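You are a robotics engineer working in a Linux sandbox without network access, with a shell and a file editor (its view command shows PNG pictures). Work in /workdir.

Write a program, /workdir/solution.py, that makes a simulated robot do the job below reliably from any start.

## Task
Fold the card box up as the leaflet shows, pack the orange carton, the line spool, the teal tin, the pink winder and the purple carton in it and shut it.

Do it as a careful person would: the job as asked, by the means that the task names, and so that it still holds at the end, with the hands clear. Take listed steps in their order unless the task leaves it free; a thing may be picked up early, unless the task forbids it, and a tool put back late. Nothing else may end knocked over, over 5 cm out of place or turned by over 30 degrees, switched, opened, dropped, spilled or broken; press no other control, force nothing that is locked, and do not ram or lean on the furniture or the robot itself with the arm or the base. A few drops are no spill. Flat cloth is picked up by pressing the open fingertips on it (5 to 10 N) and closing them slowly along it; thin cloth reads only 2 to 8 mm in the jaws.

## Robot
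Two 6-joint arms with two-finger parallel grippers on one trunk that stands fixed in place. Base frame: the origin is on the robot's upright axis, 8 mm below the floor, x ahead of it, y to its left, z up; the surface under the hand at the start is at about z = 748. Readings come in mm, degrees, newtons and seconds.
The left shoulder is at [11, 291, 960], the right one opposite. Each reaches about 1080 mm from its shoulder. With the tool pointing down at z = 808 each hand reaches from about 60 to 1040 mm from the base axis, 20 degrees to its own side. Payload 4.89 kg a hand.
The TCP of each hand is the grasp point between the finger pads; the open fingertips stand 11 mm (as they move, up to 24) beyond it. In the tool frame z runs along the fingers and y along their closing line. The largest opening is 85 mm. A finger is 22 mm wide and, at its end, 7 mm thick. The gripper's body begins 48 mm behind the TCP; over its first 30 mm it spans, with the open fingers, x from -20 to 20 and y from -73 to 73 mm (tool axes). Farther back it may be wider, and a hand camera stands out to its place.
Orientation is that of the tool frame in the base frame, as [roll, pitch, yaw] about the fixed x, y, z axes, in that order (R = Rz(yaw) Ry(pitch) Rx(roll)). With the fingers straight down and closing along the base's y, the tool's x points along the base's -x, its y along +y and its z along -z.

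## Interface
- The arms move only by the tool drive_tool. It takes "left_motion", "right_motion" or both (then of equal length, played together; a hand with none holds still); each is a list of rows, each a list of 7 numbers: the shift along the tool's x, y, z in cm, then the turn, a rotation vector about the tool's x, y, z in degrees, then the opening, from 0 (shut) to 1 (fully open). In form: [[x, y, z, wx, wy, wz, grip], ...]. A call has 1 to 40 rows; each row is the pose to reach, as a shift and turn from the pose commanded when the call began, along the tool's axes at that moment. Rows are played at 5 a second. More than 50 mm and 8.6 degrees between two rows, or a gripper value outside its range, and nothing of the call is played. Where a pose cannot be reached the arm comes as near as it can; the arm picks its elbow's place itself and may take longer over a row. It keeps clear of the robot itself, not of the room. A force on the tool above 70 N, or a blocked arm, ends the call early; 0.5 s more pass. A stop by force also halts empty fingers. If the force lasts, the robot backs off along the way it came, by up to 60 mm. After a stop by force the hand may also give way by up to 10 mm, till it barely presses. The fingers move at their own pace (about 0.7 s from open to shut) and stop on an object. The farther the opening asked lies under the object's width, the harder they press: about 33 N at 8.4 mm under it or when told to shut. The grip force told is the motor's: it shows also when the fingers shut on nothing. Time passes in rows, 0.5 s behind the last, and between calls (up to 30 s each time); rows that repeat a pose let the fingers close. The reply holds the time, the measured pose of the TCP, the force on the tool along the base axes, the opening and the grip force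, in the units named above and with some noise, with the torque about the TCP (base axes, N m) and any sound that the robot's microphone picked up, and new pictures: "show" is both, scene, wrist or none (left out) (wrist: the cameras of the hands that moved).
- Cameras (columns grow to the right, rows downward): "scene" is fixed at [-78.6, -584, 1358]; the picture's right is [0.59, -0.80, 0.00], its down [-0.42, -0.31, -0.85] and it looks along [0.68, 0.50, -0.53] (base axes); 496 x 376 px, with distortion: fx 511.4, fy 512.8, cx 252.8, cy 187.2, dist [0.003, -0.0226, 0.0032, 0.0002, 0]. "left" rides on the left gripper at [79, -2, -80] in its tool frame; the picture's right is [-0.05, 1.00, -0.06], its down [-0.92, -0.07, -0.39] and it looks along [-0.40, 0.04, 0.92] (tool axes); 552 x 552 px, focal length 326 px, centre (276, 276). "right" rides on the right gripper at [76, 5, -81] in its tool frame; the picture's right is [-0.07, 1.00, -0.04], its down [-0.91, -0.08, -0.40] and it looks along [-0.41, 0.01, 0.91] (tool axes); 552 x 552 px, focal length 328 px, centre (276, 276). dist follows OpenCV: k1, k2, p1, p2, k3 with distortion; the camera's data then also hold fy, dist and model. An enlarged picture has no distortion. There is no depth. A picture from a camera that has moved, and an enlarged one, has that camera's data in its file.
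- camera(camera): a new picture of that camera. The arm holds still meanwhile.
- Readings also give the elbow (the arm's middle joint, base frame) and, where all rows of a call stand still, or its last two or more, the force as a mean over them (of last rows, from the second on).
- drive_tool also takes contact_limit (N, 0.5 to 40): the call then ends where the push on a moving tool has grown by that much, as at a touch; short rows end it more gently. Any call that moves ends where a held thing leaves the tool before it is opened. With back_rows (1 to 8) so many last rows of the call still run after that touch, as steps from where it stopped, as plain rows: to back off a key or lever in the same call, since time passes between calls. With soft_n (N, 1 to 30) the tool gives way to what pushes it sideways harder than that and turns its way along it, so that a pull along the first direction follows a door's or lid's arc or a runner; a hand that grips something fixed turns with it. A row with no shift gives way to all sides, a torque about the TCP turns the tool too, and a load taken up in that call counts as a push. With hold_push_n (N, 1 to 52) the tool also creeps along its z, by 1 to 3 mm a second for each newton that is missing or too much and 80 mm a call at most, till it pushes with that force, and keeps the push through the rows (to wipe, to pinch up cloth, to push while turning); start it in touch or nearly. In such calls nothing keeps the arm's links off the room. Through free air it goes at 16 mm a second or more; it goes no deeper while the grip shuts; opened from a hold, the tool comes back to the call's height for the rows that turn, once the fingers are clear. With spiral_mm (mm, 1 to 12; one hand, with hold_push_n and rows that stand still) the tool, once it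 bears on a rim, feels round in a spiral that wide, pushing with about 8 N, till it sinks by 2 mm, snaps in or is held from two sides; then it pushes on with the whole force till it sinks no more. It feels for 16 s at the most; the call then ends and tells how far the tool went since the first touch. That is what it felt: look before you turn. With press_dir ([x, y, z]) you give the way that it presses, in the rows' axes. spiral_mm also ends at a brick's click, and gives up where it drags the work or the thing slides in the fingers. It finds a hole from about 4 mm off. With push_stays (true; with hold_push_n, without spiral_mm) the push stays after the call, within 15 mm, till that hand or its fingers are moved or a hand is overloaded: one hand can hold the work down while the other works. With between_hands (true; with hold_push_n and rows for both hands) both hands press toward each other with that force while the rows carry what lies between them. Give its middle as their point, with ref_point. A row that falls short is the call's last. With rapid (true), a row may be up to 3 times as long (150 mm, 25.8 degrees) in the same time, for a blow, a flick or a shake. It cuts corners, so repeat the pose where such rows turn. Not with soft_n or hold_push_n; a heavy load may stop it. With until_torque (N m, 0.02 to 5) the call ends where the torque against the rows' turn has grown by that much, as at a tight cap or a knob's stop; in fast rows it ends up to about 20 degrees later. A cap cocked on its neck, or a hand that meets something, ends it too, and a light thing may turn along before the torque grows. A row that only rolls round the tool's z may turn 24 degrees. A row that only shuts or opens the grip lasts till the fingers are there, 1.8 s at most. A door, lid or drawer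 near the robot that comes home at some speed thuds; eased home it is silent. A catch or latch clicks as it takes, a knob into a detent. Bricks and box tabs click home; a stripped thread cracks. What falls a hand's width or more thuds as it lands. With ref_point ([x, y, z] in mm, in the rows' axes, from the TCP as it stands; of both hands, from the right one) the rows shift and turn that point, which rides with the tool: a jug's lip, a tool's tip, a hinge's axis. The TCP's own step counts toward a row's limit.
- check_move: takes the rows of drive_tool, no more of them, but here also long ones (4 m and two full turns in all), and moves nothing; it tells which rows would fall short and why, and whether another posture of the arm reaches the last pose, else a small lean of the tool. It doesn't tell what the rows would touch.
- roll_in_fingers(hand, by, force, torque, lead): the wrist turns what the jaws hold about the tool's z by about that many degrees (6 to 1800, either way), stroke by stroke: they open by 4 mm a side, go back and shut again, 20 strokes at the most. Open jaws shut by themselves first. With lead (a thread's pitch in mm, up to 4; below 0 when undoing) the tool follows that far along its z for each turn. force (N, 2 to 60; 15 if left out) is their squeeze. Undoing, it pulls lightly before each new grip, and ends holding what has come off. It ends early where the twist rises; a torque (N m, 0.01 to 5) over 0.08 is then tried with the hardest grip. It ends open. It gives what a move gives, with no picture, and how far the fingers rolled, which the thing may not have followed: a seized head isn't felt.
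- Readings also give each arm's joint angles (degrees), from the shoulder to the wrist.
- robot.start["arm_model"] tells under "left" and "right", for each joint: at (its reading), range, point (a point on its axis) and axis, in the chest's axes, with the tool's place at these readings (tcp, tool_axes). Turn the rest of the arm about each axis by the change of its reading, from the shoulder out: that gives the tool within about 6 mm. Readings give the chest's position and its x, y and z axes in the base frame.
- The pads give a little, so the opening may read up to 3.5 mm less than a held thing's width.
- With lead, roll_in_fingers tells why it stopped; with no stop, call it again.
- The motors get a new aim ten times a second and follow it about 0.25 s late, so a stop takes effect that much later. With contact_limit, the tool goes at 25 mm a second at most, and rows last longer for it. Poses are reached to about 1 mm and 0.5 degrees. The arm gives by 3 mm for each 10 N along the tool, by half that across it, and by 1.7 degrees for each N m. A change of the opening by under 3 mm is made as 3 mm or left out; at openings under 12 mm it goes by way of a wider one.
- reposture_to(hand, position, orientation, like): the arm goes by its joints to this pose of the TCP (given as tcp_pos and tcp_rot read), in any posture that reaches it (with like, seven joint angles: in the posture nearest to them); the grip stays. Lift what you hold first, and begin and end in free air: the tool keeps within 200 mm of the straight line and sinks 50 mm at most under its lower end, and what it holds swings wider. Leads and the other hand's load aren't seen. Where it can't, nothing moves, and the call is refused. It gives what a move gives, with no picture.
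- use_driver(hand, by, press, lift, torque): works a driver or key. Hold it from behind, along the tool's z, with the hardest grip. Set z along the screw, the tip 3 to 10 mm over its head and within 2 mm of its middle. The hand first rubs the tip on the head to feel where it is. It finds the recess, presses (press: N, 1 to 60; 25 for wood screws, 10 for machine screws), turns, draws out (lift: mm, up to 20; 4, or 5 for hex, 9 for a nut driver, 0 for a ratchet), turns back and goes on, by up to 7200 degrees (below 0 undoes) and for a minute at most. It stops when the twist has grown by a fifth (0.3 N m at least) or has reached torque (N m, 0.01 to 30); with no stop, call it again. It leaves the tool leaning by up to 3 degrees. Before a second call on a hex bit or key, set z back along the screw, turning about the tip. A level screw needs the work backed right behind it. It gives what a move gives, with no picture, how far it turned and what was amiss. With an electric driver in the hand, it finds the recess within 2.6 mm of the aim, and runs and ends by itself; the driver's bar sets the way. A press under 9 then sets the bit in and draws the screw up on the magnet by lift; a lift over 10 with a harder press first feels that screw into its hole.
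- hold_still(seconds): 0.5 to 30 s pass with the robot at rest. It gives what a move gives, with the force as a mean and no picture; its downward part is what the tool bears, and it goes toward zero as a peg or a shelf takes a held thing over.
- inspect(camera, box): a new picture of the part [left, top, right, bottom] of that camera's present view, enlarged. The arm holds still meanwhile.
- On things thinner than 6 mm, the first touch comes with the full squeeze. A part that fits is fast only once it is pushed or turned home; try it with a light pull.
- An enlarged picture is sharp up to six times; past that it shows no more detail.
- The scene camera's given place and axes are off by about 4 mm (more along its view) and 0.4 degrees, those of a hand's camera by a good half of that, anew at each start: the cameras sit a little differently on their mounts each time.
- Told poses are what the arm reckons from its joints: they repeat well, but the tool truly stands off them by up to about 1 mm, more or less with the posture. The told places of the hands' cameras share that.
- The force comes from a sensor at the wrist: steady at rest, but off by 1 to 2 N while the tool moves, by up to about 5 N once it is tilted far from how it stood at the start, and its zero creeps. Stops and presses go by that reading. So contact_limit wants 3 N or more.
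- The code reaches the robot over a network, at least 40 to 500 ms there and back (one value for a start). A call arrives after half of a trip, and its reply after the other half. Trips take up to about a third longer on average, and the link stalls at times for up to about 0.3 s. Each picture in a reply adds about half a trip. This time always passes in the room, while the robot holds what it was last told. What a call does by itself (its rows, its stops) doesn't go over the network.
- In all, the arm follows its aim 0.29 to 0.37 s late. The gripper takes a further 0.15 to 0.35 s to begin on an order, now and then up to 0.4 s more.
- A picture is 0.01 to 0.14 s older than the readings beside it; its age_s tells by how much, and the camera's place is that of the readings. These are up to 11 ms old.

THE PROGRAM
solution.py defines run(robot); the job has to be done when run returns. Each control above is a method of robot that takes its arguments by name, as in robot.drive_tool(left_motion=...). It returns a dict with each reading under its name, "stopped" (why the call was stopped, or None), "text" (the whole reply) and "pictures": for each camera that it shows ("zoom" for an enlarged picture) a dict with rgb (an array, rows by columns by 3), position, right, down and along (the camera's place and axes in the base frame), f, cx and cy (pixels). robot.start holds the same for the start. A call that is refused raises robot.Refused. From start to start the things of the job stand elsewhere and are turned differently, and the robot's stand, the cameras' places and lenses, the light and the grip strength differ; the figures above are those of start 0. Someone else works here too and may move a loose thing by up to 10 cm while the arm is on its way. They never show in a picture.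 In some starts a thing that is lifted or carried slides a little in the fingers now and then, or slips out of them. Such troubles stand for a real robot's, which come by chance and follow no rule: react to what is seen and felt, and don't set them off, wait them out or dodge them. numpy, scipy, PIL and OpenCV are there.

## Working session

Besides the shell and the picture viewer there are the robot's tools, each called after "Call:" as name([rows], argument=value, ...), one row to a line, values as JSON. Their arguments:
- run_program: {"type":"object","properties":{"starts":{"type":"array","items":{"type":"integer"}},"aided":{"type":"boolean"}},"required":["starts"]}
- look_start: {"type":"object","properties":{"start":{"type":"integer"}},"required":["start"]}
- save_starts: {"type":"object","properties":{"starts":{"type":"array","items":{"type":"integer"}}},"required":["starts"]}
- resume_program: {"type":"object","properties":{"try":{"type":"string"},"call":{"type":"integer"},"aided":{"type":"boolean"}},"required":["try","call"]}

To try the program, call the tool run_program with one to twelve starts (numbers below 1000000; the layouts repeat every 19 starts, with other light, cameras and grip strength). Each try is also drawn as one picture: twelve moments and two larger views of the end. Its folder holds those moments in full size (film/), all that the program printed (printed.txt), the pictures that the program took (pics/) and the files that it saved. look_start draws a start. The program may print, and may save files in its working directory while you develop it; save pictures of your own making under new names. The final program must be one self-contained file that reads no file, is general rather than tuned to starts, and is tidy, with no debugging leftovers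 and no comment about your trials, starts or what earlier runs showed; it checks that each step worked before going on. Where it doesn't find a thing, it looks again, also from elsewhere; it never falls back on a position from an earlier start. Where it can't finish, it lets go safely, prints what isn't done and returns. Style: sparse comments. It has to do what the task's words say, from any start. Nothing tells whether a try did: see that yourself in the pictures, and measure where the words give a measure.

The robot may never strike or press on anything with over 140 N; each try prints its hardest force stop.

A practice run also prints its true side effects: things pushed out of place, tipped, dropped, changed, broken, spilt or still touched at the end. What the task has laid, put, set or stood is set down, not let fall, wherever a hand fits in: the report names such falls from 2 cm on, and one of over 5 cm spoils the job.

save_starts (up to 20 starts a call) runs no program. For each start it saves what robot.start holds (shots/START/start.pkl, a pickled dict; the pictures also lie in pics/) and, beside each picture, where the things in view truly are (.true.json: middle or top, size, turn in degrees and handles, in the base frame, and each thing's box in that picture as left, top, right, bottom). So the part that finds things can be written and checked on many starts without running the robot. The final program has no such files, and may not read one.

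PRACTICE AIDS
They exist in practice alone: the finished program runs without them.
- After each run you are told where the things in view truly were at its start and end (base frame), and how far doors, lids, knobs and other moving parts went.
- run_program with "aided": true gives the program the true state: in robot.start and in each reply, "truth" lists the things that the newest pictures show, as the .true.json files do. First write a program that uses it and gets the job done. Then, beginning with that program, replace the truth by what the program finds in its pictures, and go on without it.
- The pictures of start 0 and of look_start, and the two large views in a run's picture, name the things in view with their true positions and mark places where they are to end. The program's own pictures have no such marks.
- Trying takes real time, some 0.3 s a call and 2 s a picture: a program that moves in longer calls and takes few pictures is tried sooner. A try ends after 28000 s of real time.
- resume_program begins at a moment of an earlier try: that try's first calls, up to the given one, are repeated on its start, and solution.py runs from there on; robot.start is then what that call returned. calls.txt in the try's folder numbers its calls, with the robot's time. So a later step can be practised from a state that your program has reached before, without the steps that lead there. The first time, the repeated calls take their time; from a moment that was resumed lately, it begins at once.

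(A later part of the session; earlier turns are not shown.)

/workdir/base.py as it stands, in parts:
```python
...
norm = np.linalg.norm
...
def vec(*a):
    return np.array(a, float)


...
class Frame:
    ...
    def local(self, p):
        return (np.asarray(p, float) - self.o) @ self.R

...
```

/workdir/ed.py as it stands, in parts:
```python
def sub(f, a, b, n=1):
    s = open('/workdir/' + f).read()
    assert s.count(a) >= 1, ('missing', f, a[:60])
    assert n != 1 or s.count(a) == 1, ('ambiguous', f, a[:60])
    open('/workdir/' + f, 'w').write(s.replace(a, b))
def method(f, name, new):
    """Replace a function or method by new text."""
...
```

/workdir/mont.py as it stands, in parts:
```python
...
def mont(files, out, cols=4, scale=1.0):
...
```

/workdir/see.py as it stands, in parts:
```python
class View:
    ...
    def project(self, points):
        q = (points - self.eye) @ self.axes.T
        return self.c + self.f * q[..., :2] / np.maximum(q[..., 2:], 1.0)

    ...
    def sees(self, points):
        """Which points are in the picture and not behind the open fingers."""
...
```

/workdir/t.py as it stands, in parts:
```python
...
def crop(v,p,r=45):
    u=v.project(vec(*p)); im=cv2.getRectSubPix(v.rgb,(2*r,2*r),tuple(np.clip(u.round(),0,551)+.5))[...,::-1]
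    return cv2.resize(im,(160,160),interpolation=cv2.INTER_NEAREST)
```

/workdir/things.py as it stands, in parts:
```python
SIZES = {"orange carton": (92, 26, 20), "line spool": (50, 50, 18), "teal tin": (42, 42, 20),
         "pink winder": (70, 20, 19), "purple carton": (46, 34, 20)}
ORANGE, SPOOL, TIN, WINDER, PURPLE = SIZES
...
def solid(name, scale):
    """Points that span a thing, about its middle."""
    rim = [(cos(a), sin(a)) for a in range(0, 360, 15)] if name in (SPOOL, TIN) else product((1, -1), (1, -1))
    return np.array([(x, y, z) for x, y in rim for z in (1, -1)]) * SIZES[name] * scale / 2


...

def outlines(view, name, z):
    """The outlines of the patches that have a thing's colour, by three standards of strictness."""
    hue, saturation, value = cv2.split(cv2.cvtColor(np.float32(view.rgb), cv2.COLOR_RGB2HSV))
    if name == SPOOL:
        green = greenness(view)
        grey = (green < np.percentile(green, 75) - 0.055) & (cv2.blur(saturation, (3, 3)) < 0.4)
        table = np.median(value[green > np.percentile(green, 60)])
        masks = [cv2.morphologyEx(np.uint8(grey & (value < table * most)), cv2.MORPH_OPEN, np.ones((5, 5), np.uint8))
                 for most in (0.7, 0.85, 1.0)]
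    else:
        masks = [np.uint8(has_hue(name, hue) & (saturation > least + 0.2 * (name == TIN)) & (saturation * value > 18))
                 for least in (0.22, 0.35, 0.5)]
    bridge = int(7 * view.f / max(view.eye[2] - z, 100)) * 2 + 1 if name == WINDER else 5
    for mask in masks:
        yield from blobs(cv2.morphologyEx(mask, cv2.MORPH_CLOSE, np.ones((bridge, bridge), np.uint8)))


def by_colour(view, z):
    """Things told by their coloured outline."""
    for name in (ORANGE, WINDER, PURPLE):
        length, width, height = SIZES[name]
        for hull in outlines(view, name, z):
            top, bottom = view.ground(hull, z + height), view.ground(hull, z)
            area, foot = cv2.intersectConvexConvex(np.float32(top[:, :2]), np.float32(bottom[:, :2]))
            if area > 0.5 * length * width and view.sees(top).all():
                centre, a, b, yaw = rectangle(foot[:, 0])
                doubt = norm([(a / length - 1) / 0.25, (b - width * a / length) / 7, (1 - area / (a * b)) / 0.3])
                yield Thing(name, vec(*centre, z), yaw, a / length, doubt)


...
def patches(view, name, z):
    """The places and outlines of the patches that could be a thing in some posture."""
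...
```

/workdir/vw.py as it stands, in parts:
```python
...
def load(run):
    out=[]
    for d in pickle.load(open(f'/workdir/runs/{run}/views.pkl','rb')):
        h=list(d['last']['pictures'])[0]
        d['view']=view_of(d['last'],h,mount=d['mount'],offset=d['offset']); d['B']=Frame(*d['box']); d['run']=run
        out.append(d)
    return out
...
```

```bash
cd /workdir && sed -n 420,813p job.py
```

```text
        arc = [self.box.tip(HINGE + rot(X, a) @ vec(35 * s, 115, 0) + vec(0, -22, 5), tool(90 - 90 * s, 20), 30)
               for a in np.linspace(self.folds.get("back", 0) + 14, 7, 7)]
        self.travel({h: arc[0]})
        self.tipped = True
        self.move(h, *arc, step=10)
        self.press(h, (35 * s, 152), 90 - 90 * s)

    def prise(self, h, panel, angle, push, drag):
        """Start a fold by lifting the panel's edge off the table, unless it is off already."""
        d = panel.depth
        self.travel({h: panel.at(d + 8, 50)})
        for push in push * vec(1, 1.25, 1.5):
            self.move(h, panel.at(d + 8, 6), step=20)
            idle = self.force(h)
            self.move(h, panel.at(d + 7, 0), panel.at(d + 3, 0), panel.rub(0, push, drag), step=3)
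            flat = (self.force(h) - idle) @ panel.box.R @ panel.out > 5
            if flat:
                panel.point += panel.out * ((panel.box.local(self.fingertip(h)) - panel.point) @ panel.out - 11 - d)
            self.move(h, *[panel.rub(a, push, drag) for a in range(0, angle + 1, 5)], step=4)
            lifted = norm(self.force(h) - idle) > 4
            self.move(h, panel.at(d + 8, d * sin(angle) + 4), step=12)
            if lifted or not flat:
                return
        raise Missed("the panel's edge does not come off the table")

    def overfold(self, h, panel, seconds, lean):
        d = panel.depth
        self.prise(h, panel, 60, 19, 4.2)
        self.move(h, panel.at(d + 8, 20, 15), panel.at(d + 4, 7, 15),
                  *[panel.face(a, 0.73 * d, np.interp(a, (120, 165), (15, lean))) for a in np.linspace(15, 167.5, 19)],
                  step=8)
        self.pause(seconds)
        self.move(h, *[panel.face(a, 0.73 * d, lean) for a in np.linspace(151, 70, 6)], panel.at(28, 58), step=15)

    def hands_at(self, s):
        """The hand that folds a side; the other one holds the floor down."""
        h = LEFT if s * sin(self.box.yaw) > 0 else RIGHT
        sign = -SIGN[h]
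        away = sign * np.clip(sign * wrap(self.box.yaw + 90 + 90 * s), 55, 150)
        self.rest(h)
        self.hold(OTHER[h], (-35 * s, 0), away - self.box.yaw)
        return h

    def square_up(self, h):
        return self.turn_box(h, 90 * np.sign(sin(self.box.yaw)))

    def raise_side(self):
        raised = [s for s in (1, -1) if self.folds.get(("side", s))]
        if raised:
            self.square_up(RIGHT)
        else:
            self.locate(RIGHT)
            if self.clear_space():
                self.locate(RIGHT)
        s = -raised[0] if raised else 1 if cos(self.box.yaw) < 0 else -1
        h = self.hands_at(s)
        self.overfold(h, Crease(self.box, (91.5 * s, 0), 90 - 90 * s, 38), 8, 15)
        self.release(OTHER[h])
        side, *_ = self.measure(h, {("side", s): 93, ("back ear", s): -38, ("front ear", s): -38})
        if side < 86:
            self.folds["side", s] = 0
            raise Missed("the side does not stay up")

    def turn_ears(self, s):
        self.square_up(RIGHT)
        h = self.hands_at(s)
        R = tool(90 - 90 * s)
        for end in (1, -1):
            def bear(angle, z=6):
                along, normal = vec(-sin(angle), cos(angle), 0), vec(cos(angle), sin(angle), 0)
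                half = max(abs(normal) @ (11, 6.5, 0), abs(normal) @ (7, 12.5, 0))
                return self.box.tip(vec(s, end, 1) * (vec(92.5, 56, z) + 31 * along + (half + 1.5) * normal), R)

            self.travel({h: bear(-62, 50)})
            self.move(h, bear(-62, 9), step=20)
            # The fingers rise on the way, to lift the ear over the slot in the floor.
            self.move(h, *[bear(a, np.interp(a, (55, 112, 160), (5, 16, 7))) for a in np.linspace(-48, 168, 16)],
                      step=12, wait=12)
            self.move(h, *[bear(a) for a in np.linspace(153, 75, 6)], bear(75, 55), step=25)
        self.right_side(h, s)
        self.release(OTHER[h])
        angles = self.measure(h, {("side", s): 90, ("back ear", s): 90, ("front ear", s): 90})
        expect(min(angles) > 83, "an ear does not stay in")

    def right_side(self, h, s):
        side = Crease(self.box, (91.5 * s, 0), 90 - 90 * s, 38)
        self.move(h, side.at(25, 55), side.at(22, 26), step=40)
        self.move(h, side.at(0, 26), step=5)
        self.move(h, side.at(8, 26), side.at(16, 26), side.at(25, 60), step=20)

    def raise_front(self):
        self.turn_box(RIGHT, -10)
        self.rest(RIGHT)
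        self.hold(LEFT, (0, 20), 90, 30, 50)
        self.headroom, self.clicked = 130, False
        edge = Crease(self.box, (0, -98), -90, 42.5)
        self.prise(RIGHT, edge, 50, 16, 5)
        wall = Crease(self.box, (0, edge.point[1] + 39), -90, 81.5)
        self.move(RIGHT, wall.at(90, 20, 10), wall.at(86, 4.5, 10), step=12)
        self.move(RIGHT, *[wall.scoop(7 + 28 * t, 78 - 3 * t, 10 + 25 * t, 6 + 6 * t) for t in np.linspace(0, 1, 8)],
                  *[wall.face(a, 70, 35) for a in range(40, 101, 10)], step=7)
        self.move(RIGHT, *[wall.at(1.5 * cos(a) - 35 * sin(a), 40.5 + 35 * cos(a) + 1.5 * sin(a), 35 - a / 5)
                           for a in range(30, 81, 10)], step=7)
        self.move(RIGHT, wall.at(-10, 75, 25), wall.at(55, 80, 25), step=20)
        self.release(LEFT)
        self.folds.update(front=47, top=25)
        expect(likeness([self.locate(RIGHT)], self.box, {}, ["inner"]) < 0.4, "the front wall still lies flat")

    def tuck_front(self):
        """The right hand bends the wall's top over and keeps it so, while the left one tucks the inner wall in."""
        wall = Crease(self.box, (0, -59.8), -90, 81.5)
        self.travel({RIGHT: wall.at(75, 80, 33)})
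        self.hold(LEFT, (0, 20), 90, 30, 50)

        def top(a, b):
            return wall.at(38.2 * cos(a) + 11 * cos(a + b) + 1.5 * sin(a + b),
                           1.5 + 38.2 * sin(a) + 11 * sin(a + b) - 1.5 * cos(a + b), 33)

        self.move(RIGHT, wall.at(55, 45, 33), *[top(a, 25) for a in range(40, 91, 10)], top(90, 40), top(90, 57), step=8)
        self.move(RIGHT, self.box.tip([0, -58.1, 29.5], tool(-90, 33)), step=3)
        expect(self.force(RIGHT)[2] > 12, "the front wall does not stand")
        self.release(LEFT, 45)
        inner = Crease(self.box, (0, -59.8), 90, 37)

        def tuck(a, r, deeper=0.0):
            return inner.at(6.3 + r * sin(a) + 1.5 * cos(a) - deeper * cos(20),
                            39 + max(a - 82, 0) / 10 - r * cos(a) + 1.5 * sin(a) + deeper * sin(20), 20)

        self.move(LEFT, inner.at(60, 80, 20), inner.at(24, 80, 20), step=20, wait=2)
        self.move(LEFT, *[tuck(a, 36.8, 6 + (a - 70) / 12) for a in range(130, 69, -10)], step=6)
        self.move(LEFT, *[tuck(a, 31) for a in range(60, 29, -10)], step=5)
        for y, z in (8, 14.5), (-2, 14.5), (-8, 14.5), (-14, 14.5), (-10, 7), (2, 12), (-16, 12), (-14, 4):
            if not self.clicked:
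                self.move(LEFT, inner.at(y, z, 20), step=2)
        self.move(LEFT, inner.at(18, 12, 20), inner.at(40, 50, 20), step=5)
        self.rest(LEFT)
        self.release(RIGHT)

    def roll_front(self):
        if not self.clicked:
            self.turn_box(RIGHT, -10)
            self.tuck_front()
        expect(self.clicked, "the front wall's tabs do not click home")
        self.folds.update({"front": 90, "top": 90, "inner": 90, ("front ear", 1): 90, ("front ear", -1): 90})
        self.middle, self.sweep = vec(0, 80, 0), 183
        self.centre[0] -= np.clip(0.3 * (self.centre[0] - 650), -40, 40)

    def raise_back(self):
        """Crease the back wall by tipping the tray up over the lid, which is held flat."""
        def grip(angle):
            return HINGE + rot(X, -angle) @ vec(-91.5, -44, 11.5), tool(90, np.interp(angle, (0, 70, 97), (-30, 40, 52)))

        self.turn_box(RIGHT, 45)
        tilt = 0.8 * self.folds.get("back", 0)
        self.rest(RIGHT)
        self.headroom, self.focus, self.postures = 170, 75, [{"back": a} for a in range(0, 50, 12)]
        self.hold_lid(LEFT)
        self.pinch(RIGHT, *grip(tilt))
        self.move(RIGHT, *[self.box.tip(*grip(a)) for a in np.linspace(tilt + 5, 97, 19)], wait=2)
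        self.move(RIGHT, *[self.box.tip(*grip(a)) for a in np.linspace(90, 42, 8)])
        self.let_go(RIGHT)
        self.release(LEFT)
        self.locate(RIGHT)
        expect(self.folds["back"] > 26, "the back wall does not stay up")

    def fold_wing(self, h):
        s = SIGN[h]
        self.turn_box(RIGHT, 45)
        self.rest(h)
        self.hold_lid(OTHER[h])
        self.overfold(h, Crease(self.box, (87 * s, 158), 90 - 90 * s, 30), 3, 0)
        self.release(OTHER[h])
        wing, = self.measure(RIGHT, {("wing", s): 94})
        expect(wing > 85, "the lid's wing does not stay in")

    def fold_flap(self):
        """Take the flap by its faces and bend it over, with the lid bearing on the table."""
        def grip(back, slope):
            return HINGE + rot(X, back) @ vec(0, 146.3, 0) + rot(X, slope) @ (12 * Y), rot(X, slope - 90) @ tool(180)

        self.turn_box(RIGHT, 45)
        flap, = self.measure(RIGHT, {"flap": 0})
        back = self.folds["back"]
        self.rest(LEFT, aside=400, height=300)
        self.pinch(RIGHT, *grip(back, back + max(flap, 10)))
        way = [self.box.tip(*grip(*angles)) for angles in np.linspace((back, back + max(flap, 10)), (1.5, 80), 8)]
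        self.tipped = True
        self.move(RIGHT, *way, *[self.box.tip(*grip(1.5, a)) for a in np.linspace(87, 130, 7)], wait=3, show="wrist")
        self.move(RIGHT, *[self.box.tip(*grip(*angles)) for angles in np.linspace((1.5, 95), (back, back + 64), 7)])
        self.let_go(RIGHT)
        self.tipped = False
        flap, = self.measure(RIGHT, {"flap": 64})
        expect(flap > 50, "the lid's flap does not stay in")
        self.focus, self.postures = 30, [{"back": self.folds["back"]}]

    def measure(self, h, meant):
        """Look at the box and tell at what angles the panels stand that are meant to stand so."""
        self.folds.update(meant)
        view = self.locate(h)
        for name in meant:
            self.folds[name] = fold_angle(view, self.box, self.folds, name)
        return [self.folds[name] for name in meant]

    def breadth(self, name):
        return SIZES[name][1] * self.scales.get(name, 1)

    def span(self, name):
        """From where to where a packed thing reaches along the box."""
        thing = self.where(name)
        turn = thing.yaw - self.box.yaw
        half = thing.radius if thing.round else (abs(thing.length * cos(turn)) + abs(thing.width * sin(turn))) / 2
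        return self.box.local(thing.foot)[0] + vec(-half, half)

    def slot(self, thing):
        """Where a thing goes: the long carton along the back, the others in a row before it."""
        half = thing.width / 2
        if thing.name == ORANGE:
            return thing.length / 2 - 79, 48 - half
        if thing.name == SPOOL:
            return half - 73, -12
        if thing.name == TIN:
            return self.span(SPOOL)[1] + 19 + half, -12
        if thing.name == WINDER:
            return 73 - half, 2
        return (self.span(TIN)[1] + self.span(WINDER)[0]) / 2, -9

    def berth(self, thing, across):
        """A thing's slot, or the nearest place where it and the fingers fit: the spot and the camera's bearing."""
        slot, usual = vec(*self.slot(thing), CARD), 0 if thing.name in (ORANGE, PURPLE) else 90
        spots, ways = grid(slot, 140, 80, 2).reshape(-1, 3), []
        for camera in usual, 90 - usual:
            ring = solid(SPOOL, 0.04)[::2] * (1, 1, 0)
            body = ring if thing.round else ring / abs(ring).max(1, keepdims=True)
            body = body * (thing.length, thing.width, 0) / 2 @ rz(camera + 90 * (thing.name == PURPLE))
            points = spots[:, None] + np.r_[body, finger_spots(camera, across + 2)]
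            room = np.minimum(self.room_at(self.box.point(points), thing, True), 51 - spots[:, 1] - body[:, 1].max())
            merit = np.minimum(room, 2) - norm(spots - slot, axis=1) / 100 - 0.3 * (camera != usual)
            ways.append((merit.max(), camera, spots[merit.argmax()]))
        _, camera, spot = max(ways, key=lambda way: way[0])
        return spot, camera

    def nudge(self, h, name, way, to):
        """Push a packed thing along the box with shut fingers, till its near edge is there."""
        x, y = self.span(name)[int(way < 0)] - 16 * way, self.box.local(self.things[name].foot)[1]
        fingers, R = vec(x, y, 7) + finger_spots(90, 0), tool(-90)
        if (to - x) * way < 17 or self.room_at(self.box.point(fingers), self.things[name], True) < -3:
            return
        self.rest(OTHER[h])
        self.travel({h: self.box.tip([x, y, 45], R)})
        self.lower(h, self.box.tip([x, y, 7], R))
        self.move(h, self.box.tip([to - 12.5 * way, y, 7], R), step=4)
        self.move(h, self.box.tip([to - 15 * way, y, 7], R), self.box.tip([to - 15 * way, y, 50], R), step=15)
        del self.things[name]
        self.locate(h)

    def make_room(self, h):
        """Push the row's things apart to leave a gap for the last one."""
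        row = self.breadth(SPOOL) + self.breadth(TIN)
        for _ in range(4):
            left, right = self.span(TIN)[1], self.span(WINDER)[0]
            lack = self.breadth(PURPLE) + 8 - (right - left)
            if lack < 3:
                return
            if left > row - 78:
                self.nudge(h, TIN, -1, max(left - lack, row - 81))
            else:
                self.nudge(h, WINDER, 1, min(right + lack, 83 - self.breadth(WINDER)))

    def pack(self, name):
        h = LEFT
        self.locate(h)
        for _ in range(3):
            thing = self.where(name)
            if self.inside(thing):
                off = abs(self.box.local(thing.foot)[:2] - self.slot(thing))
                straight = thing.round or abs(wrap(thing.yaw - self.box.yaw - 90 * (name != ORANGE), 180)) < 12
                if name in self.placed or straight and all(off < (8, 20)) or self.plan_grip(thing).room < 2:
                    break
            h = self.put_in(name)
        expect(self.inside(self.where(name)), f"the {name} is not in the box")
        if name == TIN:
            row = sum(map(self.breadth, (SPOOL, TIN)))
            self.nudge(h, TIN, -1, row - np.clip(row + self.breadth(PURPLE) + self.breadth(WINDER) - 64, 72, 81))

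    def put_in(self, name):
        """Bring a thing in over the front wall, so that it passes over nothing that is packed."""
        if name == PURPLE and not self.inside(self.where(name)):
            self.make_room(LEFT)
        thing, grip = self.approach(name)
        h = grip.hand
        spot, camera = self.berth(thing, grip.across)
        spot, gate = self.box.point([spot, (spot[0], -112, 0)])
        self.placed.discard(name)
        self.grasp(thing, grip)
        grip = grip._replace(R=self.box.R @ tool(-90 if camera else 90 + 90 * SIGN[h]))
        self.carry(grip, *self.detour(thing.foot, gate), gate, spot, show="wrist")
        below = self.fingertip(h) - grip.height * Z
        held = find_things([self.view(h)], below[2]).get(name)
        if held and norm(held.foot - below) < 25:
            spot -= grip.R[:, 0] * ((held.foot - below) @ grip.R[:, 0])
        self.set_down(grip, spot)
        self.placed.add(name)
        self.locate(h)
        return h

    def shut(self):
        self.locate(LEFT)
        if self.folds["back"] < 72:
            for name in SIZES:
                if name in self.things and not self.inside(self.things[name]):
                    self.attempt(self.pack, name)
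            self.turn_box(LEFT, -10)
            self.postures = [{"back": back, "lid": lid} for back, lid in ((88, 92), (87, 78), (52, 53), (49, 25), (38, 0))]
            self.tuck_lid()
        else:
            self.travel({LEFT: self.box.tip([0, 0, 75], tool(90, 30))})
        self.rest(RIGHT)
        self.move(LEFT, *[self.box.tip([0, y, 70], tool(90, 30)) for y in (-2, -48)], step=15)
        self.move(LEFT, self.box.tip([0, -50, 43], tool(90, 30)), step=3)
        view, = self.look({LEFT: self.box.tip([-150, 0, 110], tool(180, 25), 85)})
        expect(self.fit_box(view, self.box) and self.folds["back"] > 78 and self.folds["back"] + self.folds["lid"] > 175,
               "the lid does not stay shut")
        self.rest(*HANDS)

    def tuck_lid(self):
        """The left hand brings the lid over and holds its back edge, while the right one leads the flap in."""
        front, back = tool(-90, 33), tool(90, 30)
        at = self.box.tip

        def push(wall, lid, r, under=0):
            a = wall + lid
            p = vec(0, 59 + 38 * cos(wall) + r * cos(a) + 1.5 * sin(a), 1.5 + 38 * sin(wall) + r * sin(a) - 1.5 * cos(a))
            return at(p + 11 * back[:, 0] + under * back[:, 2], back)

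        def guide(y, z):
            return Crease(self.box, (0, 0), -90, 0).at(1 - y, z, 10)

        def flap(lid, fold):
            a = 90 + lid + fold
            return guide(59 - 108.3 * sin(lid) + 16 * cos(a) + 1.5 * sin(a),
                         39.5 + 108.3 * cos(lid) + 16 * sin(a) - 1.5 * cos(a))

        self.rest(RIGHT)
        self.travel({LEFT: at([0, 225, 50], back)})
        self.travel({RIGHT: at([0, -61, 52], front)})
        self.move(RIGHT, at([0, -58.5, 32], front), step=4)
        expect(self.force(RIGHT)[2] > 10, "the front wall is not held")
        self.move(LEFT, *[push(a, 0, 108, 14) for a in range(25, 56, 10)], *[push(a, 0, 94) for a in range(60, 91, 10)],
                  step=15)
        self.move(LEFT, *[push(90, a, 94 - a / 2) for a in np.linspace(7, 55, 8)], step=10)
        self.move(LEFT, *[push(90, a, 70) for a in (40, 20, 0, -20)], push(50, 20, 12), step=20)
        self.move(LEFT, *[push(a, 25, 12) for a in range(55, 91, 7)], push(90, 42, 11), push(90, 58, 11), step=6)
        self.move(LEFT, at([0, 57.3, 30.5], back), step=3)
        expect(self.force(LEFT)[2] > 10, "the lid is not held")
        self.move(RIGHT, at([0, -66, 50], front), guide(-80, 70), guide(-65, 125), guide(-27, 125), step=20)
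        self.move(RIGHT, flap(52, 30), flap(56, 45), flap(59, 65), step=8)
        self.move(RIGHT, flap(62, 85), flap(66, 103), step=3)
        self.move(RIGHT, flap(75, 108), step=3)
        self.move(RIGHT, guide(-46, 36), step=3)
        self.move(LEFT, at([0, 60, 52], back), at([0, 30, 70], back), at([0, 0, 68], back), step=15)
        self.move(LEFT, at([0, 0, 54], back), step=3)
        self.move(RIGHT, guide(-50, 45), guide(-60, 46), guide(-80, 60), step=4)
        idle = self.force(LEFT)[2]
        self.move(LEFT, at([0, -2, 44], back), step=2)
        expect(self.force(LEFT)[2] < idle + 6.5, "the flap does not go in")

    def steps(self):
        return [("find the blank", self.find_blank),
                ("raise the first side", self.raise_side),
                ("raise the second side", self.raise_side),
                ("turn two ears in", self.turn_ears, 1),
                ("turn the other ears in", self.turn_ears, -1),
                ("raise the front wall", self.raise_front),
                ("roll the front wall", self.roll_front),
                ("raise the back wall", self.raise_back),
                ("fold one wing of the lid in", self.fold_wing, RIGHT),
                ("fold the other wing in", self.fold_wing, LEFT),
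                ("fold the lid's flap in", self.fold_flap),
                ("turn the box for packing", self.turn_box, LEFT, -90),
                *[(f"pack the {name}", self.pack, name) for name in SIZES],
                ("shut the lid", self.shut)]


def run(robot):
    job = Job(robot)
    steps = job.steps()
    for done, (_, *step) in enumerate(steps):
        try:
            job.attempt(*step)
        except Exception as trouble:
            job.retreat()
            print(f"Stopped: {trouble}. Not done: {', '.join(name for name, *_ in steps[done:])}.")
            return
    print("The box is folded, packed and shut.")
```

```bash
cd /workdir && cat see.py dev.py mk ed.py vw.py cl
```

```text
class View:
    """A hand camera's picture. The mount is a small shift and turn of the camera in its own axes."""

    def __init__(self, picture, pose, mount=np.zeros(6), offset=np.zeros(3)):
        self.rgb, self.pose = picture["rgb"], pose
        self.grey = self.rgb.min(2).astype(np.float32)
        self.offset = offset
        self.told = vec(*picture["position"]), np.array([picture[k] for k in ("right", "down", "along")])
        self.f, self.c = picture["f"], vec(picture["cx"], picture["cy"]) - 0.5
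        self.seat(mount)

    def seat(self, mount):
        eye, axes = self.told
        self.mount = mount
        self.eye = eye - self.offset + mount[:3] @ axes
        self.axes = Rot.from_rotvec(mount[3:], degrees=True).as_matrix() @ axes

    def project(self, points):
        q = (points - self.eye) @ self.axes.T
        return self.c + self.f * q[..., :2] / np.maximum(q[..., 2:], 1.0)

    def ground(self, pixels, z):
        q = (np.asarray(pixels, float) - self.c) / self.f
        ray = np.concatenate([q, np.ones_like(q[..., :1])], -1) @ self.axes
        return self.eye + ray * (z - self.eye[2]) / np.minimum(ray[..., 2:], -0.05)

    def sees(self, points):
        """Which points are in the picture and not behind the open fingers."""
        p, R = self.pose
        eye, ray = (self.eye - p) @ R, (points - self.eye) @ R
        cross = eye + ray * (13 - eye[0]) / np.minimum(ray[..., :1], -1e-3)
        across, along = abs(cross[..., 1]), cross[..., 2]
        hidden = (along < 17) & ((across > 27) | (along < -35)) & (across < 66 - along / 2)
        uv = self.project(points)
        return ~hidden & (uv > 4).all(-1) & (uv < vec(*self.grey.shape[::-1]) - 5).all(-1)

    def sample(self, image, points):
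        return pick(image, self.project(points))


def pick(image, uv):
    uv = uv.astype(np.float32)
    return cv2.remap(image, uv[..., 0], uv[..., 1], cv2.INTER_LINEAR, borderMode=cv2.BORDER_REPLICATE)


def grid(centre, half_x, half_y, cell):
    gx, gy = np.mgrid[-half_x:half_x + 1:cell, -half_y:half_y + 1:cell]
    return centre + np.dstack([gx, gy, 0 * gx])


def blank_panels():
    """Each panel of the flat blank: parent, a point on its crease, the bearing away from that, outline.

    The origin is on the table under the floor's middle, with y toward the lid.
    """
    def both(*half):
        return list(half) + [(-x, y) for x, y in reversed(half)]

    panels = {
        "floor": ("table", (0, 59), -90, both((91.5, -59), (91.5, 59))),
        "front": ("floor", (0, -59), -90, both((93, -97.2), (93, -59))),
        "top": ("front", (0, -97.2), -90, both((89, -103.7), (89, -97.2))),
        "inner": ("top", (0, -103.7), -90, both((86, -140.5), (88.5, -103.7))),
        "back": ("table", (0, 59), 90, both((91, 59), (91, 97))),
        "lid": ("back", (0, 97), 90, both((87, 97), (87, 205.3))),
        "flap": ("lid", (0, 205.3), 90, both((82, 205.3), (70, 234))),
    }
    for s in (1, -1):
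        for name, parent, point, bearing, shape in (
                ("side", "floor", (91.5, 0), 0, [(91.5, -55.5), (129.5, -55.5), (129.5, 55.9), (91.5, 55.9)]),
                ("back ear", ("side", s), (0, 55.9), 90,
                 [(94.5, 55.9), (127.5, 55.9), (127.5, 80.5), (117.5, 100.5), (94.5, 100.5)]),
                ("front ear", ("side", s), (0, -55.5), -90,
                 [(94.5, -55.5), (127.5, -55.5), (127.5, -84.5), (117.5, -105), (94.5, -105)]),
                ("tab", "inner", (0, -140.5), -90, [(32, -140.5), (35, -143.5), (65.5, -143.5), (68.5, -140.5)]),
                ("wing", "lid", (87, 0), 0,
                 [(87, 102.3), (96, 105.3), (104, 113.2), (111, 123.5), (117, 135), (117, 186), (87, 198)])):
            panels[name, s] = (parent, (s * point[0], point[1]), 90 + s * (bearing - 90),
                               [(s * x, y) for x, y in shape])
    return panels


PANELS = blank_panels()
LID = ("back", "lid", "flap", ("wing", 1), ("wing", -1))
CUT_EDGES = {"side": ((129.5, -50), (129.5, 50)), "back ear": ((127.5, 64), (125.5, 90)),
             "front ear": ((127.5, -64), (125.5, -94)), "wing": ((117, 135), (117, 186)), "flap": ((-66, 234), (66, 234))}
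CARD = 3.0
BLANK_MIDDLE = vec(0, 46, 0)
HINGE = vec(0, 59, CARD / 2)


def placements(frame, folds):
    """For each panel, the turn and shift that take the flat blank's points to the room."""
    placed = {"table": (frame.R, frame.o)}
    for name, (parent, point, bearing, _) in PANELS.items():
        R, o = placed[parent]
        if folds.get(name):
            Q, hinge = rot([sin(bearing), -cos(bearing), 0], folds[name]), vec(*point, CARD / 2)
            R, o = R @ Q, o + R @ (hinge - Q @ hinge)
        placed[name] = R, o
    return placed


def faces(view, frame, folds):
    """The corners of the face that each panel shows, on the blank and in the picture."""
    placed = placements(frame, folds)
    for name, (_, _, _, shape) in PANELS.items():
        R, o = placed[name]
        corners = np.c_[shape, np.full(len(shape), CARD * ((view.eye - o) @ R[:, 2] > CARD / 2))]
        yield name, corners, view.project(corners @ R.T + o)


def silhouette(view, frame, folds):
    mask = np.zeros(view.grey.shape, np.uint8)
    for _, _, uv in faces(view, frame, folds):
        cv2.fillPoly(mask, [np.int32(np.round(uv * 16))], 1, shift=4)
    return cv2.morphologyEx(mask, cv2.MORPH_CLOSE, np.ones((7, 7), np.uint8))


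def trace(view, frame, folds, span, only=PANELS):
    """Follow the box's expected outline: per panel its points, their normals and the edges seen near them."""
    mask, placed = silhouette(view, frame, folds), placements(frame, folds)
    steps = np.arange(-span - 2, span + 2.1, 0.25)
    found = {}
    for name, corners, uv in faces(view, frame, folds):
        if name not in only:
            continue
        points, normals = [], []
        for a, b, u, v in zip(corners, np.roll(corners, -1, 0), uv, np.roll(uv, -1, 0)):
            length = norm(b - a)
            n = vec(v[1] - u[1], u[0] - v[0]) / max(norm(v - u), 1e-6)
            for t in np.arange(3, length - 2, 3.0):
                points.append(a + (b - a) * t / length)
                normals.append(n * np.sign(n @ (u - uv.mean(0))))
        points, normals = np.array(points), np.array(normals)
        world = points @ placed[name][0].T + placed[name][1]
        at = view.project(world)
        beyond = pick(mask, at[:, None] + normals[:, None] * vec(2.5, 5)[:, None])
        use = view.sees(world) & ~beyond.any(1)
        if use.any():
            points, normals, at = points[use], normals[use], at[use]
            level = pick(view.grey, at[:, None] + normals[:, None] * steps[:, None])
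            drop = cv2.blur(level[:, :-8] - level[:, 8:], (5, 1))
            best, rows = drop.argmax(1), np.arange(len(at))
            clear = (drop[rows, best] > 0.16 * level[rows, best] + 4) & (abs(steps[best + 4]) <= span)
            found[name] = points, normals, at + normals * steps[best + 4, None], clear
    return found


def misfit(view, frame, folds, traced):
    placed = placements(frame, folds)
    return {name: np.where(clear, ((view.project(points @ placed[name][0].T + placed[name][1]) - edges)
                                   * normals).sum(1), 9.0)
            for name, (points, normals, edges, clear) in traced.items()}


def refine(views, frame, folds, only=PANELS, free=(), calibrate=False):
    """Fit the box's place and its free folds to its edges; with calibrate, also the mount of the camera."""
    def model(x):
        for view in views if calibrate else ():
            view.seat(x[-6:])
        bent = {name: folds[name] + change for name, change in zip(free, x[3:])}
        return Frame(frame.o + vec(x[0], x[1], 0), frame.yaw + x[2]), {**folds, **bent}

    def residuals(x):
        moved = model(x)
        off = np.concatenate([[]] + [r for v, t in zip(views, traced) for r in misfit(v, *moved, t).values()])
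        return np.r_[off / np.sqrt(1 + (off * 3 / span) ** 2), x / leeway]

    leeway = np.r_[[30] * (3 + len(free)), [1, 1, 1, 0.1, 0.1, 0.1] * calibrate]
    x = 0.0 * leeway
    for span in (12, 6, 3):
        traced = [trace(view, *model(x), span, only) for view in views]
        x = least_squares(residuals, x, max_nfev=12).x
    return model(x)


def likeness(views, frame, folds, only=PANELS):
    """The share of the expected outline that lies on edges in the pictures."""
    off = np.concatenate([[]] + [r for view in views
                                 for r in misfit(view, frame, folds, trace(view, frame, folds, 3, only)).values()])
    return np.exp(-(off / 1.8) ** 4).sum() / max(len(off), 15)


def fold_angle(view, frame, folds, name):
    """A raised panel's angle, told by its brown cut edge; 0 where none shows."""
    kind, s = name if isinstance(name, tuple) else (name, 1)
    parent, point, bearing, _ = PANELS[name]
    R, o = placements(frame, folds)[parent]
    edge = np.c_[np.linspace(*CUT_EDGES[kind], 40) * (s, 1) - point, np.zeros(40)]
    angles = np.arange(-70 if "ear" in kind else 25, 140)
    lines = np.array([edge @ rot([sin(bearing), -cos(bearing), 0], -a) + vec(*point, CARD / 2) for a in angles])
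    brown = np.float32(np.log(cv2.GaussianBlur(np.float32(view.rgb), (0, 0), 1) + 10) @ [1, 0, -1])
    merit = np.median(view.sample(brown - cv2.GaussianBlur(brown, (0, 0), 4), lines @ R.T + o), axis=1)
    return angles[merit.argmax()] if merit.max() > 0.055 else 0


def search(views, centre, shapes):
    """The box's rough place, wherever it lies around a point on the table, folded in one of these ways."""
    cell, half = 5, 240
    points = grid(centre, 300 + half, 300 + half, cell)
    window = grid(centre, half, half, cell)
    maps = []
    for view in views:
        level, seen = np.log(view.sample(view.grey, points) + 8), view.sees(points)
        maps.append(np.float32(seen * np.clip((level - np.median(level[seen]) - 0.4) * 5, -1, 1)))
    best = -np.inf, None
    for folds, yaw in product(shapes, range(0, 360, 6)):
        frame = Frame(centre - rz(yaw) @ BLANK_MIDDLE, yaw)
        score = 0
        for view, bright in zip(views, maps):
            shape = np.zeros(window.shape[:2], np.uint8)
            for _, _, uv in faces(view, frame, folds):
                corners = (view.ground(uv, centre[2]) - window[0, 0])[:, 1::-1] / cell
                cv2.fillPoly(shape, [np.int32(np.round(corners))], 1)
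            ring = cv2.dilate(shape, np.ones((7, 7), np.uint8)) - shape
            score = score + cv2.matchTemplate(bright, np.float32(shape / shape.sum() - ring / ring.sum()), cv2.TM_CCORR)
        i, j = np.unravel_index(score.argmax(), score.shape)
        if score[i, j] > best[0]:
            best = score[i, j], Frame(frame.o + points[i, j] - window[0, 0], yaw)
    return best[1]


# ---- development harness ----
import pickle, sys, base64, zlib, time, traceback
TR = {}; NC = [0]; VIEWS = []; JOB = [None]
def log(*a):
    with open("log.txt", "a") as f: print(*a, file=f)
def upd(r):
    seen = {}
    for t in r.get("truth", []):
        TR[t["name"]] = t; seen[t["name"]] = t
    return seen
def short(n):
    return "".join(w[0] for w in n.split()[2:]).upper() if n != "card box lid" else "LID"
def L(a, d=0): return ",".join("%.*f" % (d, x) for x in a)
def angles(seen): return " ".join("%s=%d" % (short(n), t["now"]) for n, t in sorted(seen.items()) if "now" in t and abs(t["now"]) >= 1)
class Spy:
    def __init__(self, robot):
        self.r = robot; self.start = robot.start; self.Refused = robot.Refused
    def __getattr__(self, name):
        f = getattr(self.r, name)
        def call(**kw):
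            fr = sys._getframe(1); names = []
            while fr and fr.f_code.co_name not in ("attempt", "run", "spied"):
                if fr.f_code.co_name not in ("drive", "move"): names.append(fr.f_code.co_name)
                fr = fr.f_back
            if names and names[0] in SHOW and name == "drive_tool": kw.setdefault("show", SHOW[names[0]])
            try: r = f(**kw)
            finally: NC[0] += 1
            j = JOB[0]; j.last = r; seen = upd(r)
            B = j.box or Frame([0, 0, 742], 0)
            s = "%d t%.0f %s" % (NC[0], r["time"], "<".join(names[:3]))
            for h in HANDS:
                if h + "_motion" in kw or norm(j.force(h)) > 6:
                    s += " %s[%s] F[%s] w%.1f/%.0f" % (h[0].upper() if h + "_motion" in kw else h[0], L(B.local(j.fingertip(h)), 1), L(j.force(h) @ B.R), j.width(h), r[h + "_finger_force"])
            if names and names[0] == 'prise': s += ' lean ' + L(split(B.R.T @ j.pose('left' if 'left_motion' in kw else 'right')[1])[:2], 1)
            if seen and r.get("pictures"):
                s += " | " + angles(seen)
                if "card box" in seen:
                    b = seen["card box"]; s += " box[%s] %.1f tilt%d" % (L(B.local(b["centre"])), wrap(b["yaw"] - B.yaw), b["tilt"])
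            log(s)
            ex = [l for l in r["text"].split("\n") if not l.startswith(("time", "left_", "right_", "chest", "left joints", "right joints", "taken")) and "of its own" not in l and not l.startswith("stops so far")]
            if ex: log("   !", " / ".join(ex).replace("; the commanded pose now lies on the row's line, as far along as the tool got", "").replace("the force on the tool changed by as much as was asked", "touch"))
            return r
        return call
SHOW = {}
_fit = Bench.fit_box
def fit_box(self, view, frame, *a):
    pre = dict(self.folds)
    ok = _fit(self, view, frame, *a)
    b = TR.get("card box")
    VIEWS.append(dict(call=NC[0], last=self.last, mount=view.mount, offset=view.offset.copy(), guess=(frame.o.copy(), frame.yaw), box=(self.box.o.copy(), self.box.yaw), folds=pre, truth=dict(TR), ok=ok))
    log("   fit", ok, "like %.2f/%.2f" % (likeness([view], self.box, self.folds, LID), likeness([view], self.box, self.folds)), "at", L(self.box.o), "%.0f" % self.box.yaw, "back %.0f" % self.folds.get("back", 0), "err " + L([*self.box.local(b["centre"])[:2], wrap(b["yaw"] - self.box.yaw)], 1) if b else "")
    return ok
Bench.fit_box = fit_box
_fa = fold_angle
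def fold_angle(view, frame, folds, name):
    a = _fa(view, frame, folds, name); log("   angle", name, a); return a
_ft = find_things
def find_things(views, z):
    f = _ft(views, z); j = JOB[0]; seen = {t["name"]: t for t in j.last.get("truth", [])}
    if len(views) == 1 and "back" in j.folds and z > j.table + 1:
        log("   things", " ".join("%s[%s]" % (n[:4], L(j.box.local(t["centre"])) + (" y%d" % wrap(t["yaw"] - j.box.yaw, 90) if n not in (SPOOL, TIN) else "") + (" TILT%d" % t["tilt"] if t["tilt"] else "") + (" e" + L((f[n].foot - t["centre"]) @ j.box.R[:, :2]) if n in f else " unseen")) for n, t in seen.items() if n in SIZES and abs(j.box.local(t["centre"])[:2]).max() < 100))
    return f
_fs = fit_solid; SOLIDS = []
def fit_solid(views, name, near, scale):
    t = _fs(views, name, near, scale); j = JOB[0]; T = TR.get(name)
    SOLIDS.append(dict(call=NC[0], views=[v.__dict__ for v in views], name=name, near=near, scale=scale, truth=T, table=j.table, box=(j.box.o.copy(), j.box.yaw)))
    pickle.dump(SOLIDS, open("solids.pkl", "wb"))
    log("   solid", name, "true", T and (L(j.box.local(T["centre"])), T["tilt"]), "fit", t and (L(j.box.local(t.foot) + (t.waist + 3) * Z), round(np.degrees(np.arccos(abs(t.axes[2, 2])))), "top %.0f doubt %.2f" % (t.top - j.table, t.doubt)))
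    return t
_carry = Bench.carry; DROPS = []
def carry(self, grip, *spots, **options):
    if DROPS and options.get("show") and self.held[0] == DROPS[0][0]:
        _, x, y, z, lean = DROPS.pop(0); h = grip.hand
        _carry(self, grip, *spots[:-1]); R = grip.R @ rot(Y, lean); w = self.cmd[h][2]
        self.move(h, tip(self.box.point([x, -112, z + 25]), grip.R, w), tip(self.box.point([x, y, z + 25]), R, w), tip(self.box.point([x, y, z]), R, w), step=20)
        self.move(h, tip(self.box.point([x, y, z]), R, w + 20), wait=3)
        self.move(h, tip(self.box.point([x, y, 120]), R, w + 20), tip(self.box.point([x, y, 120]), grip.R, w + 20))
        MISSES[0] -= 1
        raise Missed("test drop")
    return _carry(self, grip, *spots, **options)
Bench.carry = carry
_attempt = Bench.attempt
def attempt(self, step, *args):
    def spied(*a):
        try: return step(*a)
        except (Missed, self.robot.Refused) as e:
            log("   MISSED", NC[0], step.__name__, a, e); print("missed", NC[0], step.__name__, a, str(e)[:90]); MISSES[0] += 1
            if MISSES[0] > MAXMISS: raise SystemError("too many")
            raise
    return _attempt(self, spied, *args)
Bench.attempt = attempt
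MISSES = [0]; MAXMISS = 3; STATE = []; STOP = 99
def run(robot):
    robot = Spy(robot); upd(robot.start)
    job = JOB[0] = Job(robot)
    first = 0
    if STATE:
        first, NC[0], d, tr = min([pickle.loads(zlib.decompress(base64.b64decode(s))) for s in STATE], key=lambda s: sum(norm(s[2]["cmd"][h][0] - job.cmd[h][0]) for h in HANDS)); TR.update(tr)
        d["box"] = Frame(*d["box"]); d["things"] = {t[0]: Thing(*t) for t in d["things"]}
        d["spots"] = grid(d["spots"], 520, 520, 5); d["room"] = d["room"].astype(float)
        job.__dict__.update(d)
        if "scales" not in d: job.scales = {n: t.scale for n, t in job.things.items()}
    try:
        for k, (name, *step) in list(enumerate(job.steps()))[first:STOP]:
            log("== step", k, name, "call", NC[0])
            if k:
                d = {a: b for a, b in job.__dict__.items() if a not in ("robot", "last", "sight")}
                d.update(box=(job.box.o, job.box.yaw), things=[(t.name, t.foot, t.yaw, t.scale) for t in job.things.values()], spots=job.spots[104, 104], room=np.uint8(np.minimum(job.room, 255)))
                pickle.dump((k, NC[0], d, TR), open("state%d.pkl" % k, "wb"))
            job.attempt(*step)
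            if not k: log("   centre", L(job.centre), "blank", L(job.box.point(BLANK_MIDDLE)), "offset", job.offset[LEFT][2], list(job.things))
        print("finished")
    except Exception as e:
        print("ENDED in step", k, repr(e)[:100]); log("ENDED", traceback.format_exc())
    print("t=%.0f" % job.last["time"], angles(TR))
    pickle.dump(VIEWS, open("views.pkl", "wb"))
#!/usr/bin/env python3
"""mk [final] [RUN:STEP] [python statements...]"""
import sys,os,pickle,base64,zlib,py_compile
os.chdir('/workdir')
src="".join(open(f).read() for f in ('base.py','see.py','things.py','job.py'))
if sys.argv[1:]!=['final']:
    src+=open('dev.py').read()
    for a in sys.argv[1:]:
        if a[0].isdigit():
            r,k=a.split(':'); raw=open(f'runs/{r}/state{k}.pkl','rb').read()
            src+="STATE.append(%r)\n"%base64.b64encode(zlib.compress(raw)); print('resume',r,'call',pickle.loads(raw)[1])
        else: src+=a+"\n"
open('solution.py','w').write(src); py_compile.compile('solution.py',doraise=True)
def sub(f, a, b, n=1):
    s = open('/workdir/' + f).read()
    assert s.count(a) >= 1, ('missing', f, a[:60])
    assert n != 1 or s.count(a) == 1, ('ambiguous', f, a[:60])
    open('/workdir/' + f, 'w').write(s.replace(a, b))
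def method(f, name, new):
    """Replace a function or method by new text."""
    import re
    s = open('/workdir/' + f).read()
    m = re.search(r'^( *)def %s\(' % name, s, re.M); ind = m.group(1)
    e = re.search(r'\n+(?= {0,%d}\S)' % len(ind), s[m.end():])
    end = m.end() + e.start() if e else len(s.rstrip())
    open('/workdir/' + f, 'w').write(s[:m.start()] + new.strip('\n') + s[end:])
from t import *
import glob,sys
def load(run):
    out=[]
    for d in pickle.load(open(f'/workdir/runs/{run}/views.pkl','rb')):
        h=list(d['last']['pictures'])[0]
        d['view']=view_of(d['last'],h,mount=d['mount'],offset=d['offset']); d['B']=Frame(*d['box']); d['run']=run
        out.append(d)
    return out
def cut(d,p=(0,30,0),r=150,s=1.3):
    v=d['view']; u=v.project(d['B'].point(p)); im=cv2.getRectSubPix(v.rgb,(2*r,2*r),tuple(np.clip(u.round(),0,551)+.5))[...,::-1]
    im=cv2.resize(im,None,fx=s,fy=s,interpolation=cv2.INTER_CUBIC); cv2.putText(im,'%s %d'%(d['run'],d['call']),(3,14),0,.45,(0,255,255),1)
    return im
if __name__=='__main__':
    ims=[]
    for a in sys.argv[1:]:
        run,cs=a.split(':'); D=load(run)
        for c in cs.split(','): ims.append(cut(min(D,key=lambda d:abs(d['call']-int(c))),r=190,s=1))
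    mont(ims,'v/a.png',min(3,len(ims)),1)
#!/bin/bash
# cl run first last
awk -v a=$2 -v b=$3 '/^[0-9]/{n=$1} n>=a&&n<=b' /workdir/runs/$1/log.txt | sed -E 's/ t[0-9]+ / /; s/<[a-z_<]+//; s/ (LBE|RBE|LS|RS)=(8[3-9]|90)//g; s/ tilt0//; s/ w0.[0-9]\/[0-9]+//g; s/ w-0.[0-9]\/[0-9]+//g' | cut -c1-${4:-170}
```

```bash
cd /workdir && cat t.py; ls runs | tail -15; ls shots | head -3; ls shots/0 shots/0/pics; ls *.py
```

```text
exec(open('/workdir/base.py').read()); exec(open('/workdir/see.py').read()); exec(open('/workdir/things.py').read())
from data import *
from mont import mont
import time
def view_of(r,h,**k):
    return View(r['pictures'][h],(vec(*r[h+'_tcp_pos']),Rot.from_euler('xyz',r[h+'_tcp_rot'],degrees=True).as_matrix()),**k)
def calib(i):
    S,T=survey(i); b=T['card box']; B=Frame([*b['centre'][:2],b['foot_top_z'][0]],b['yaw'])
    vs=[view_of(S['survey'],h) for h in HANDS]
    t0=time.time(); F=search(vs,vec(620,0,742),{},range(0,360,6)); t1=time.time()
    out={}
    for h in HANDS:
        z=S['touch '+h][h+'_tcp_pos'][2]-reach(0)-3
        vs=[view_of(S[k],h) for k in('survey','fore','aft')]
        G,_=refine(vs[:1],Frame([*F.o[:2],z],F.yaw),{},spans=(10,5))
        G,m=refine(vs,G,{},calibrate=True)
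        out[h]=G,m,vs
    return S,T,B,F,out,(t1-t0,time.time()-t1)
def crop(v,p,r=45):
    u=v.project(vec(*p)); im=cv2.getRectSubPix(v.rgb,(2*r,2*r),tuple(np.clip(u.round(),0,551)+.5))[...,::-1]
    return cv2.resize(im,(160,160),interpolation=cv2.INTER_NEAREST)
036_start3
036_start5
036_start7
037_start7
038_start7
039_start0
039_start1
039_start10
039_start11
039_start2
039_start4
039_start5
039_start6
039_start8
039_start9
0
1
10
shots/0:
pics
start.pkl

shots/0/pics:
000_left.json
000_left.png
000_left.true.json
000_right.json
000_right.png
000_right.true.json
000_scene.json
000_scene.png
000_scene.true.json
base.py
data.py
dev.py
ed.py
fa.py
job.py
mont.py
ov.py
see.py
solution.py
t.py
things.py
tl.py
tm.py
tt.py
vw.py
```

```bash
cd /workdir && cat > sp.py <<'E'
from vw import *
ims=[]
for run in sorted(glob.glob('runs/039_*')):
    D=load(run[5:])
    c=[d for d in D if any(t['name']==SPOOL for t in d['last'].get('truth',[])) and d['view'].sees(vec(*d['truth'][SPOOL]['centre']))]
    if not c: continue
    for d in (c[0],c[-2] if len(c)>1 else c[0]):
        ims.append(cv2.resize(crop(d['view'],d['truth'][SPOOL]['centre'],55),(220,220),interpolation=cv2.INTER_CUBIC))
mont(ims,'v/a.png',5,1)
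E
python3 sp.py
```

```text
(no output)
```

View /workdir/v/a.png

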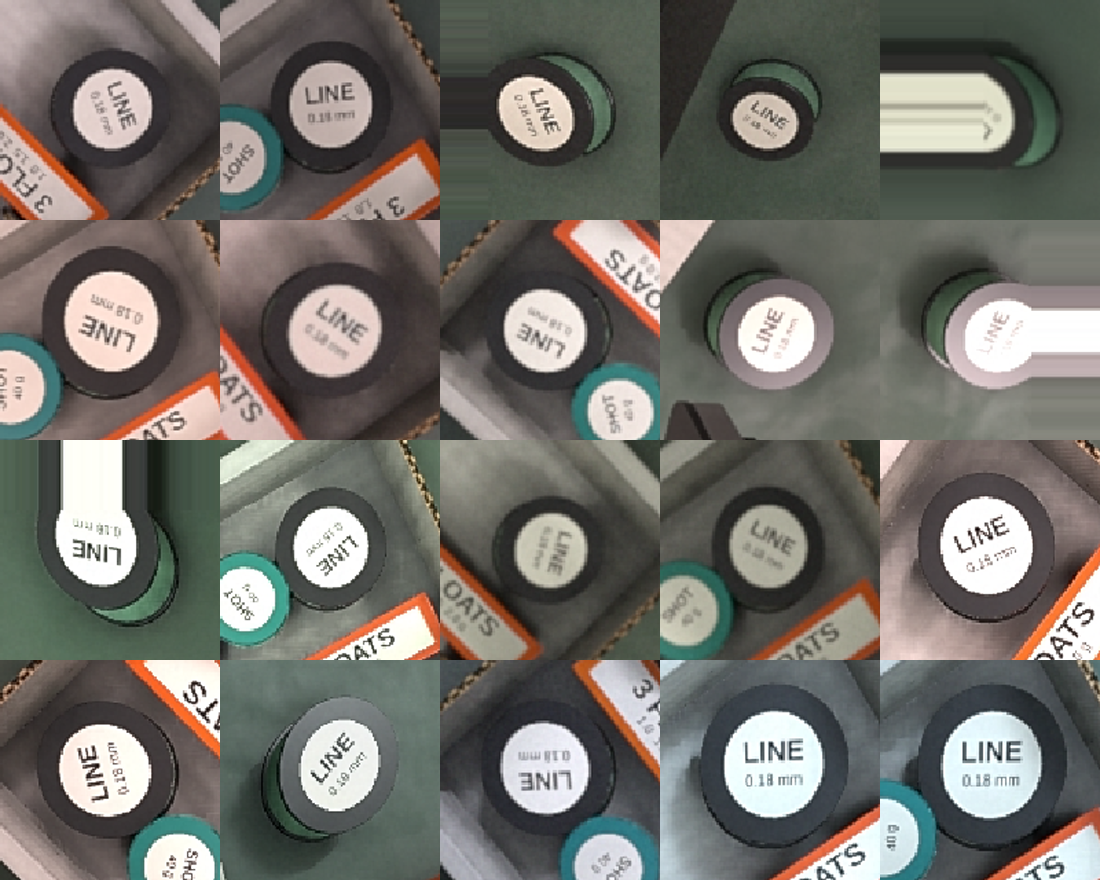

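```bash
cd /workdir && python3 - <<'E'
from ed import *
method('things.py','blobs','''
def blobs(mask, solidity=0.0):
    contours, tree = cv2.findContours(np.uint8(mask), cv2.RETR_CCOMP, cv2.CHAIN_APPROX_SIMPLE)
    for k, contour in enumerate(contours):
        if tree[0, k, 3] < 0 and len(contour) > 3:
            hull = cv2.convexHull(contour)[:, 0]
            if 100 < cv2.contourArea(hull) < 40000 and cv2.contourArea(contour) >= solidity * cv2.contourArea(hull):
                spread = hull[:, None] + 0.4 * np.array([(1, 0), (0, 1), (-1, 0), (0, -1)])
                yield cv2.convexHull(np.float32(spread.reshape(-1, 2)))[:, 0]
''')
sub('things.py','def outlines(view, name, z):','def outlines(view, name, z, solidity=0.0):')
sub('things.py','by three standards','by several standards')
sub('things.py','for most in (0.7, 0.85, 1.0)]','for most in (0.55, 0.65, 0.75, 0.9, 1.2, 9)]')
sub('things.py','np.ones((bridge, bridge), np.uint8)))','np.ones((bridge, bridge), np.uint8)), solidity)')
sub('things.py','''    for hull in outlines(view, name, z):
        edge =''','''    for hull in outlines(view, name, z, 0.8):
        edge =''')
E
cat > pt.py <<'E'
from vw import *
import collections
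st=collections.defaultdict(lambda:[0,0,0]); ims=[]
for run in sorted(glob.glob('runs/039_*')):
    for d in load(run[5:])[::2]:
        v=d['view']; z=d['B'].o[2]
        T={t['name']:t for t in d['last'].get('truth',[])}
        for n in SIZES:
            P=list(patches(v,n,z))
            c=vec(*T[n]['centre']) if n in T else vec(9999,0,0)
            vis=n in T and v.sees(c+solid(SPOOL,2 if n in(ORANGE,WINDER) else 1.2)*(1,1,0.5)).all()
            k=n,'in' if abs(d['B'].local(c)[:2]).max()<92 else 'out'
            if vis: st[k][0]+=1; st[k][1]+=any(norm(p-c)<25 for p,_ in P)
            F=[(p,h) for p,h in P if norm(p-c)>40]
            st[n,'false'][2]+=bool(F)
            if F and len(ims)<30:
                im=v.rgb.copy(); cv2.polylines(im,[np.int32(F[0][1])],True,(255,255,0)); u=v.project(F[0][0])
                im=cv2.resize(cv2.getRectSubPix(im,(130,130),tuple(u))[...,::-1],(170,170)); cv2.putText(im,n[:5],(2,12),0,.45,(0,255,255)); ims.append(im)
for k in sorted(st): print(k,st[k])
mont(ims,'v/a.png',6,1)
E
python3 pt.py
```

```text
('line spool', 'false') [0, 0, 29]
('line spool', 'in') [28, 13, 0]
('line spool', 'out') [1, 1, 0]
('orange carton', 'false') [0, 0, 0]
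('orange carton', 'in') [34, 34, 0]
('orange carton', 'out') [1, 1, 0]
('pink winder', 'false') [0, 0, 0]
('pink winder', 'in') [19, 17, 0]
('purple carton', 'false') [0, 0, 0]
('purple carton', 'in') [10, 8, 0]
('purple carton', 'out') [1, 1, 0]
('teal tin', 'false') [0, 0, 0]
('teal tin', 'in') [27, 24, 0]
('teal tin', 'out') [1, 1, 0]
```

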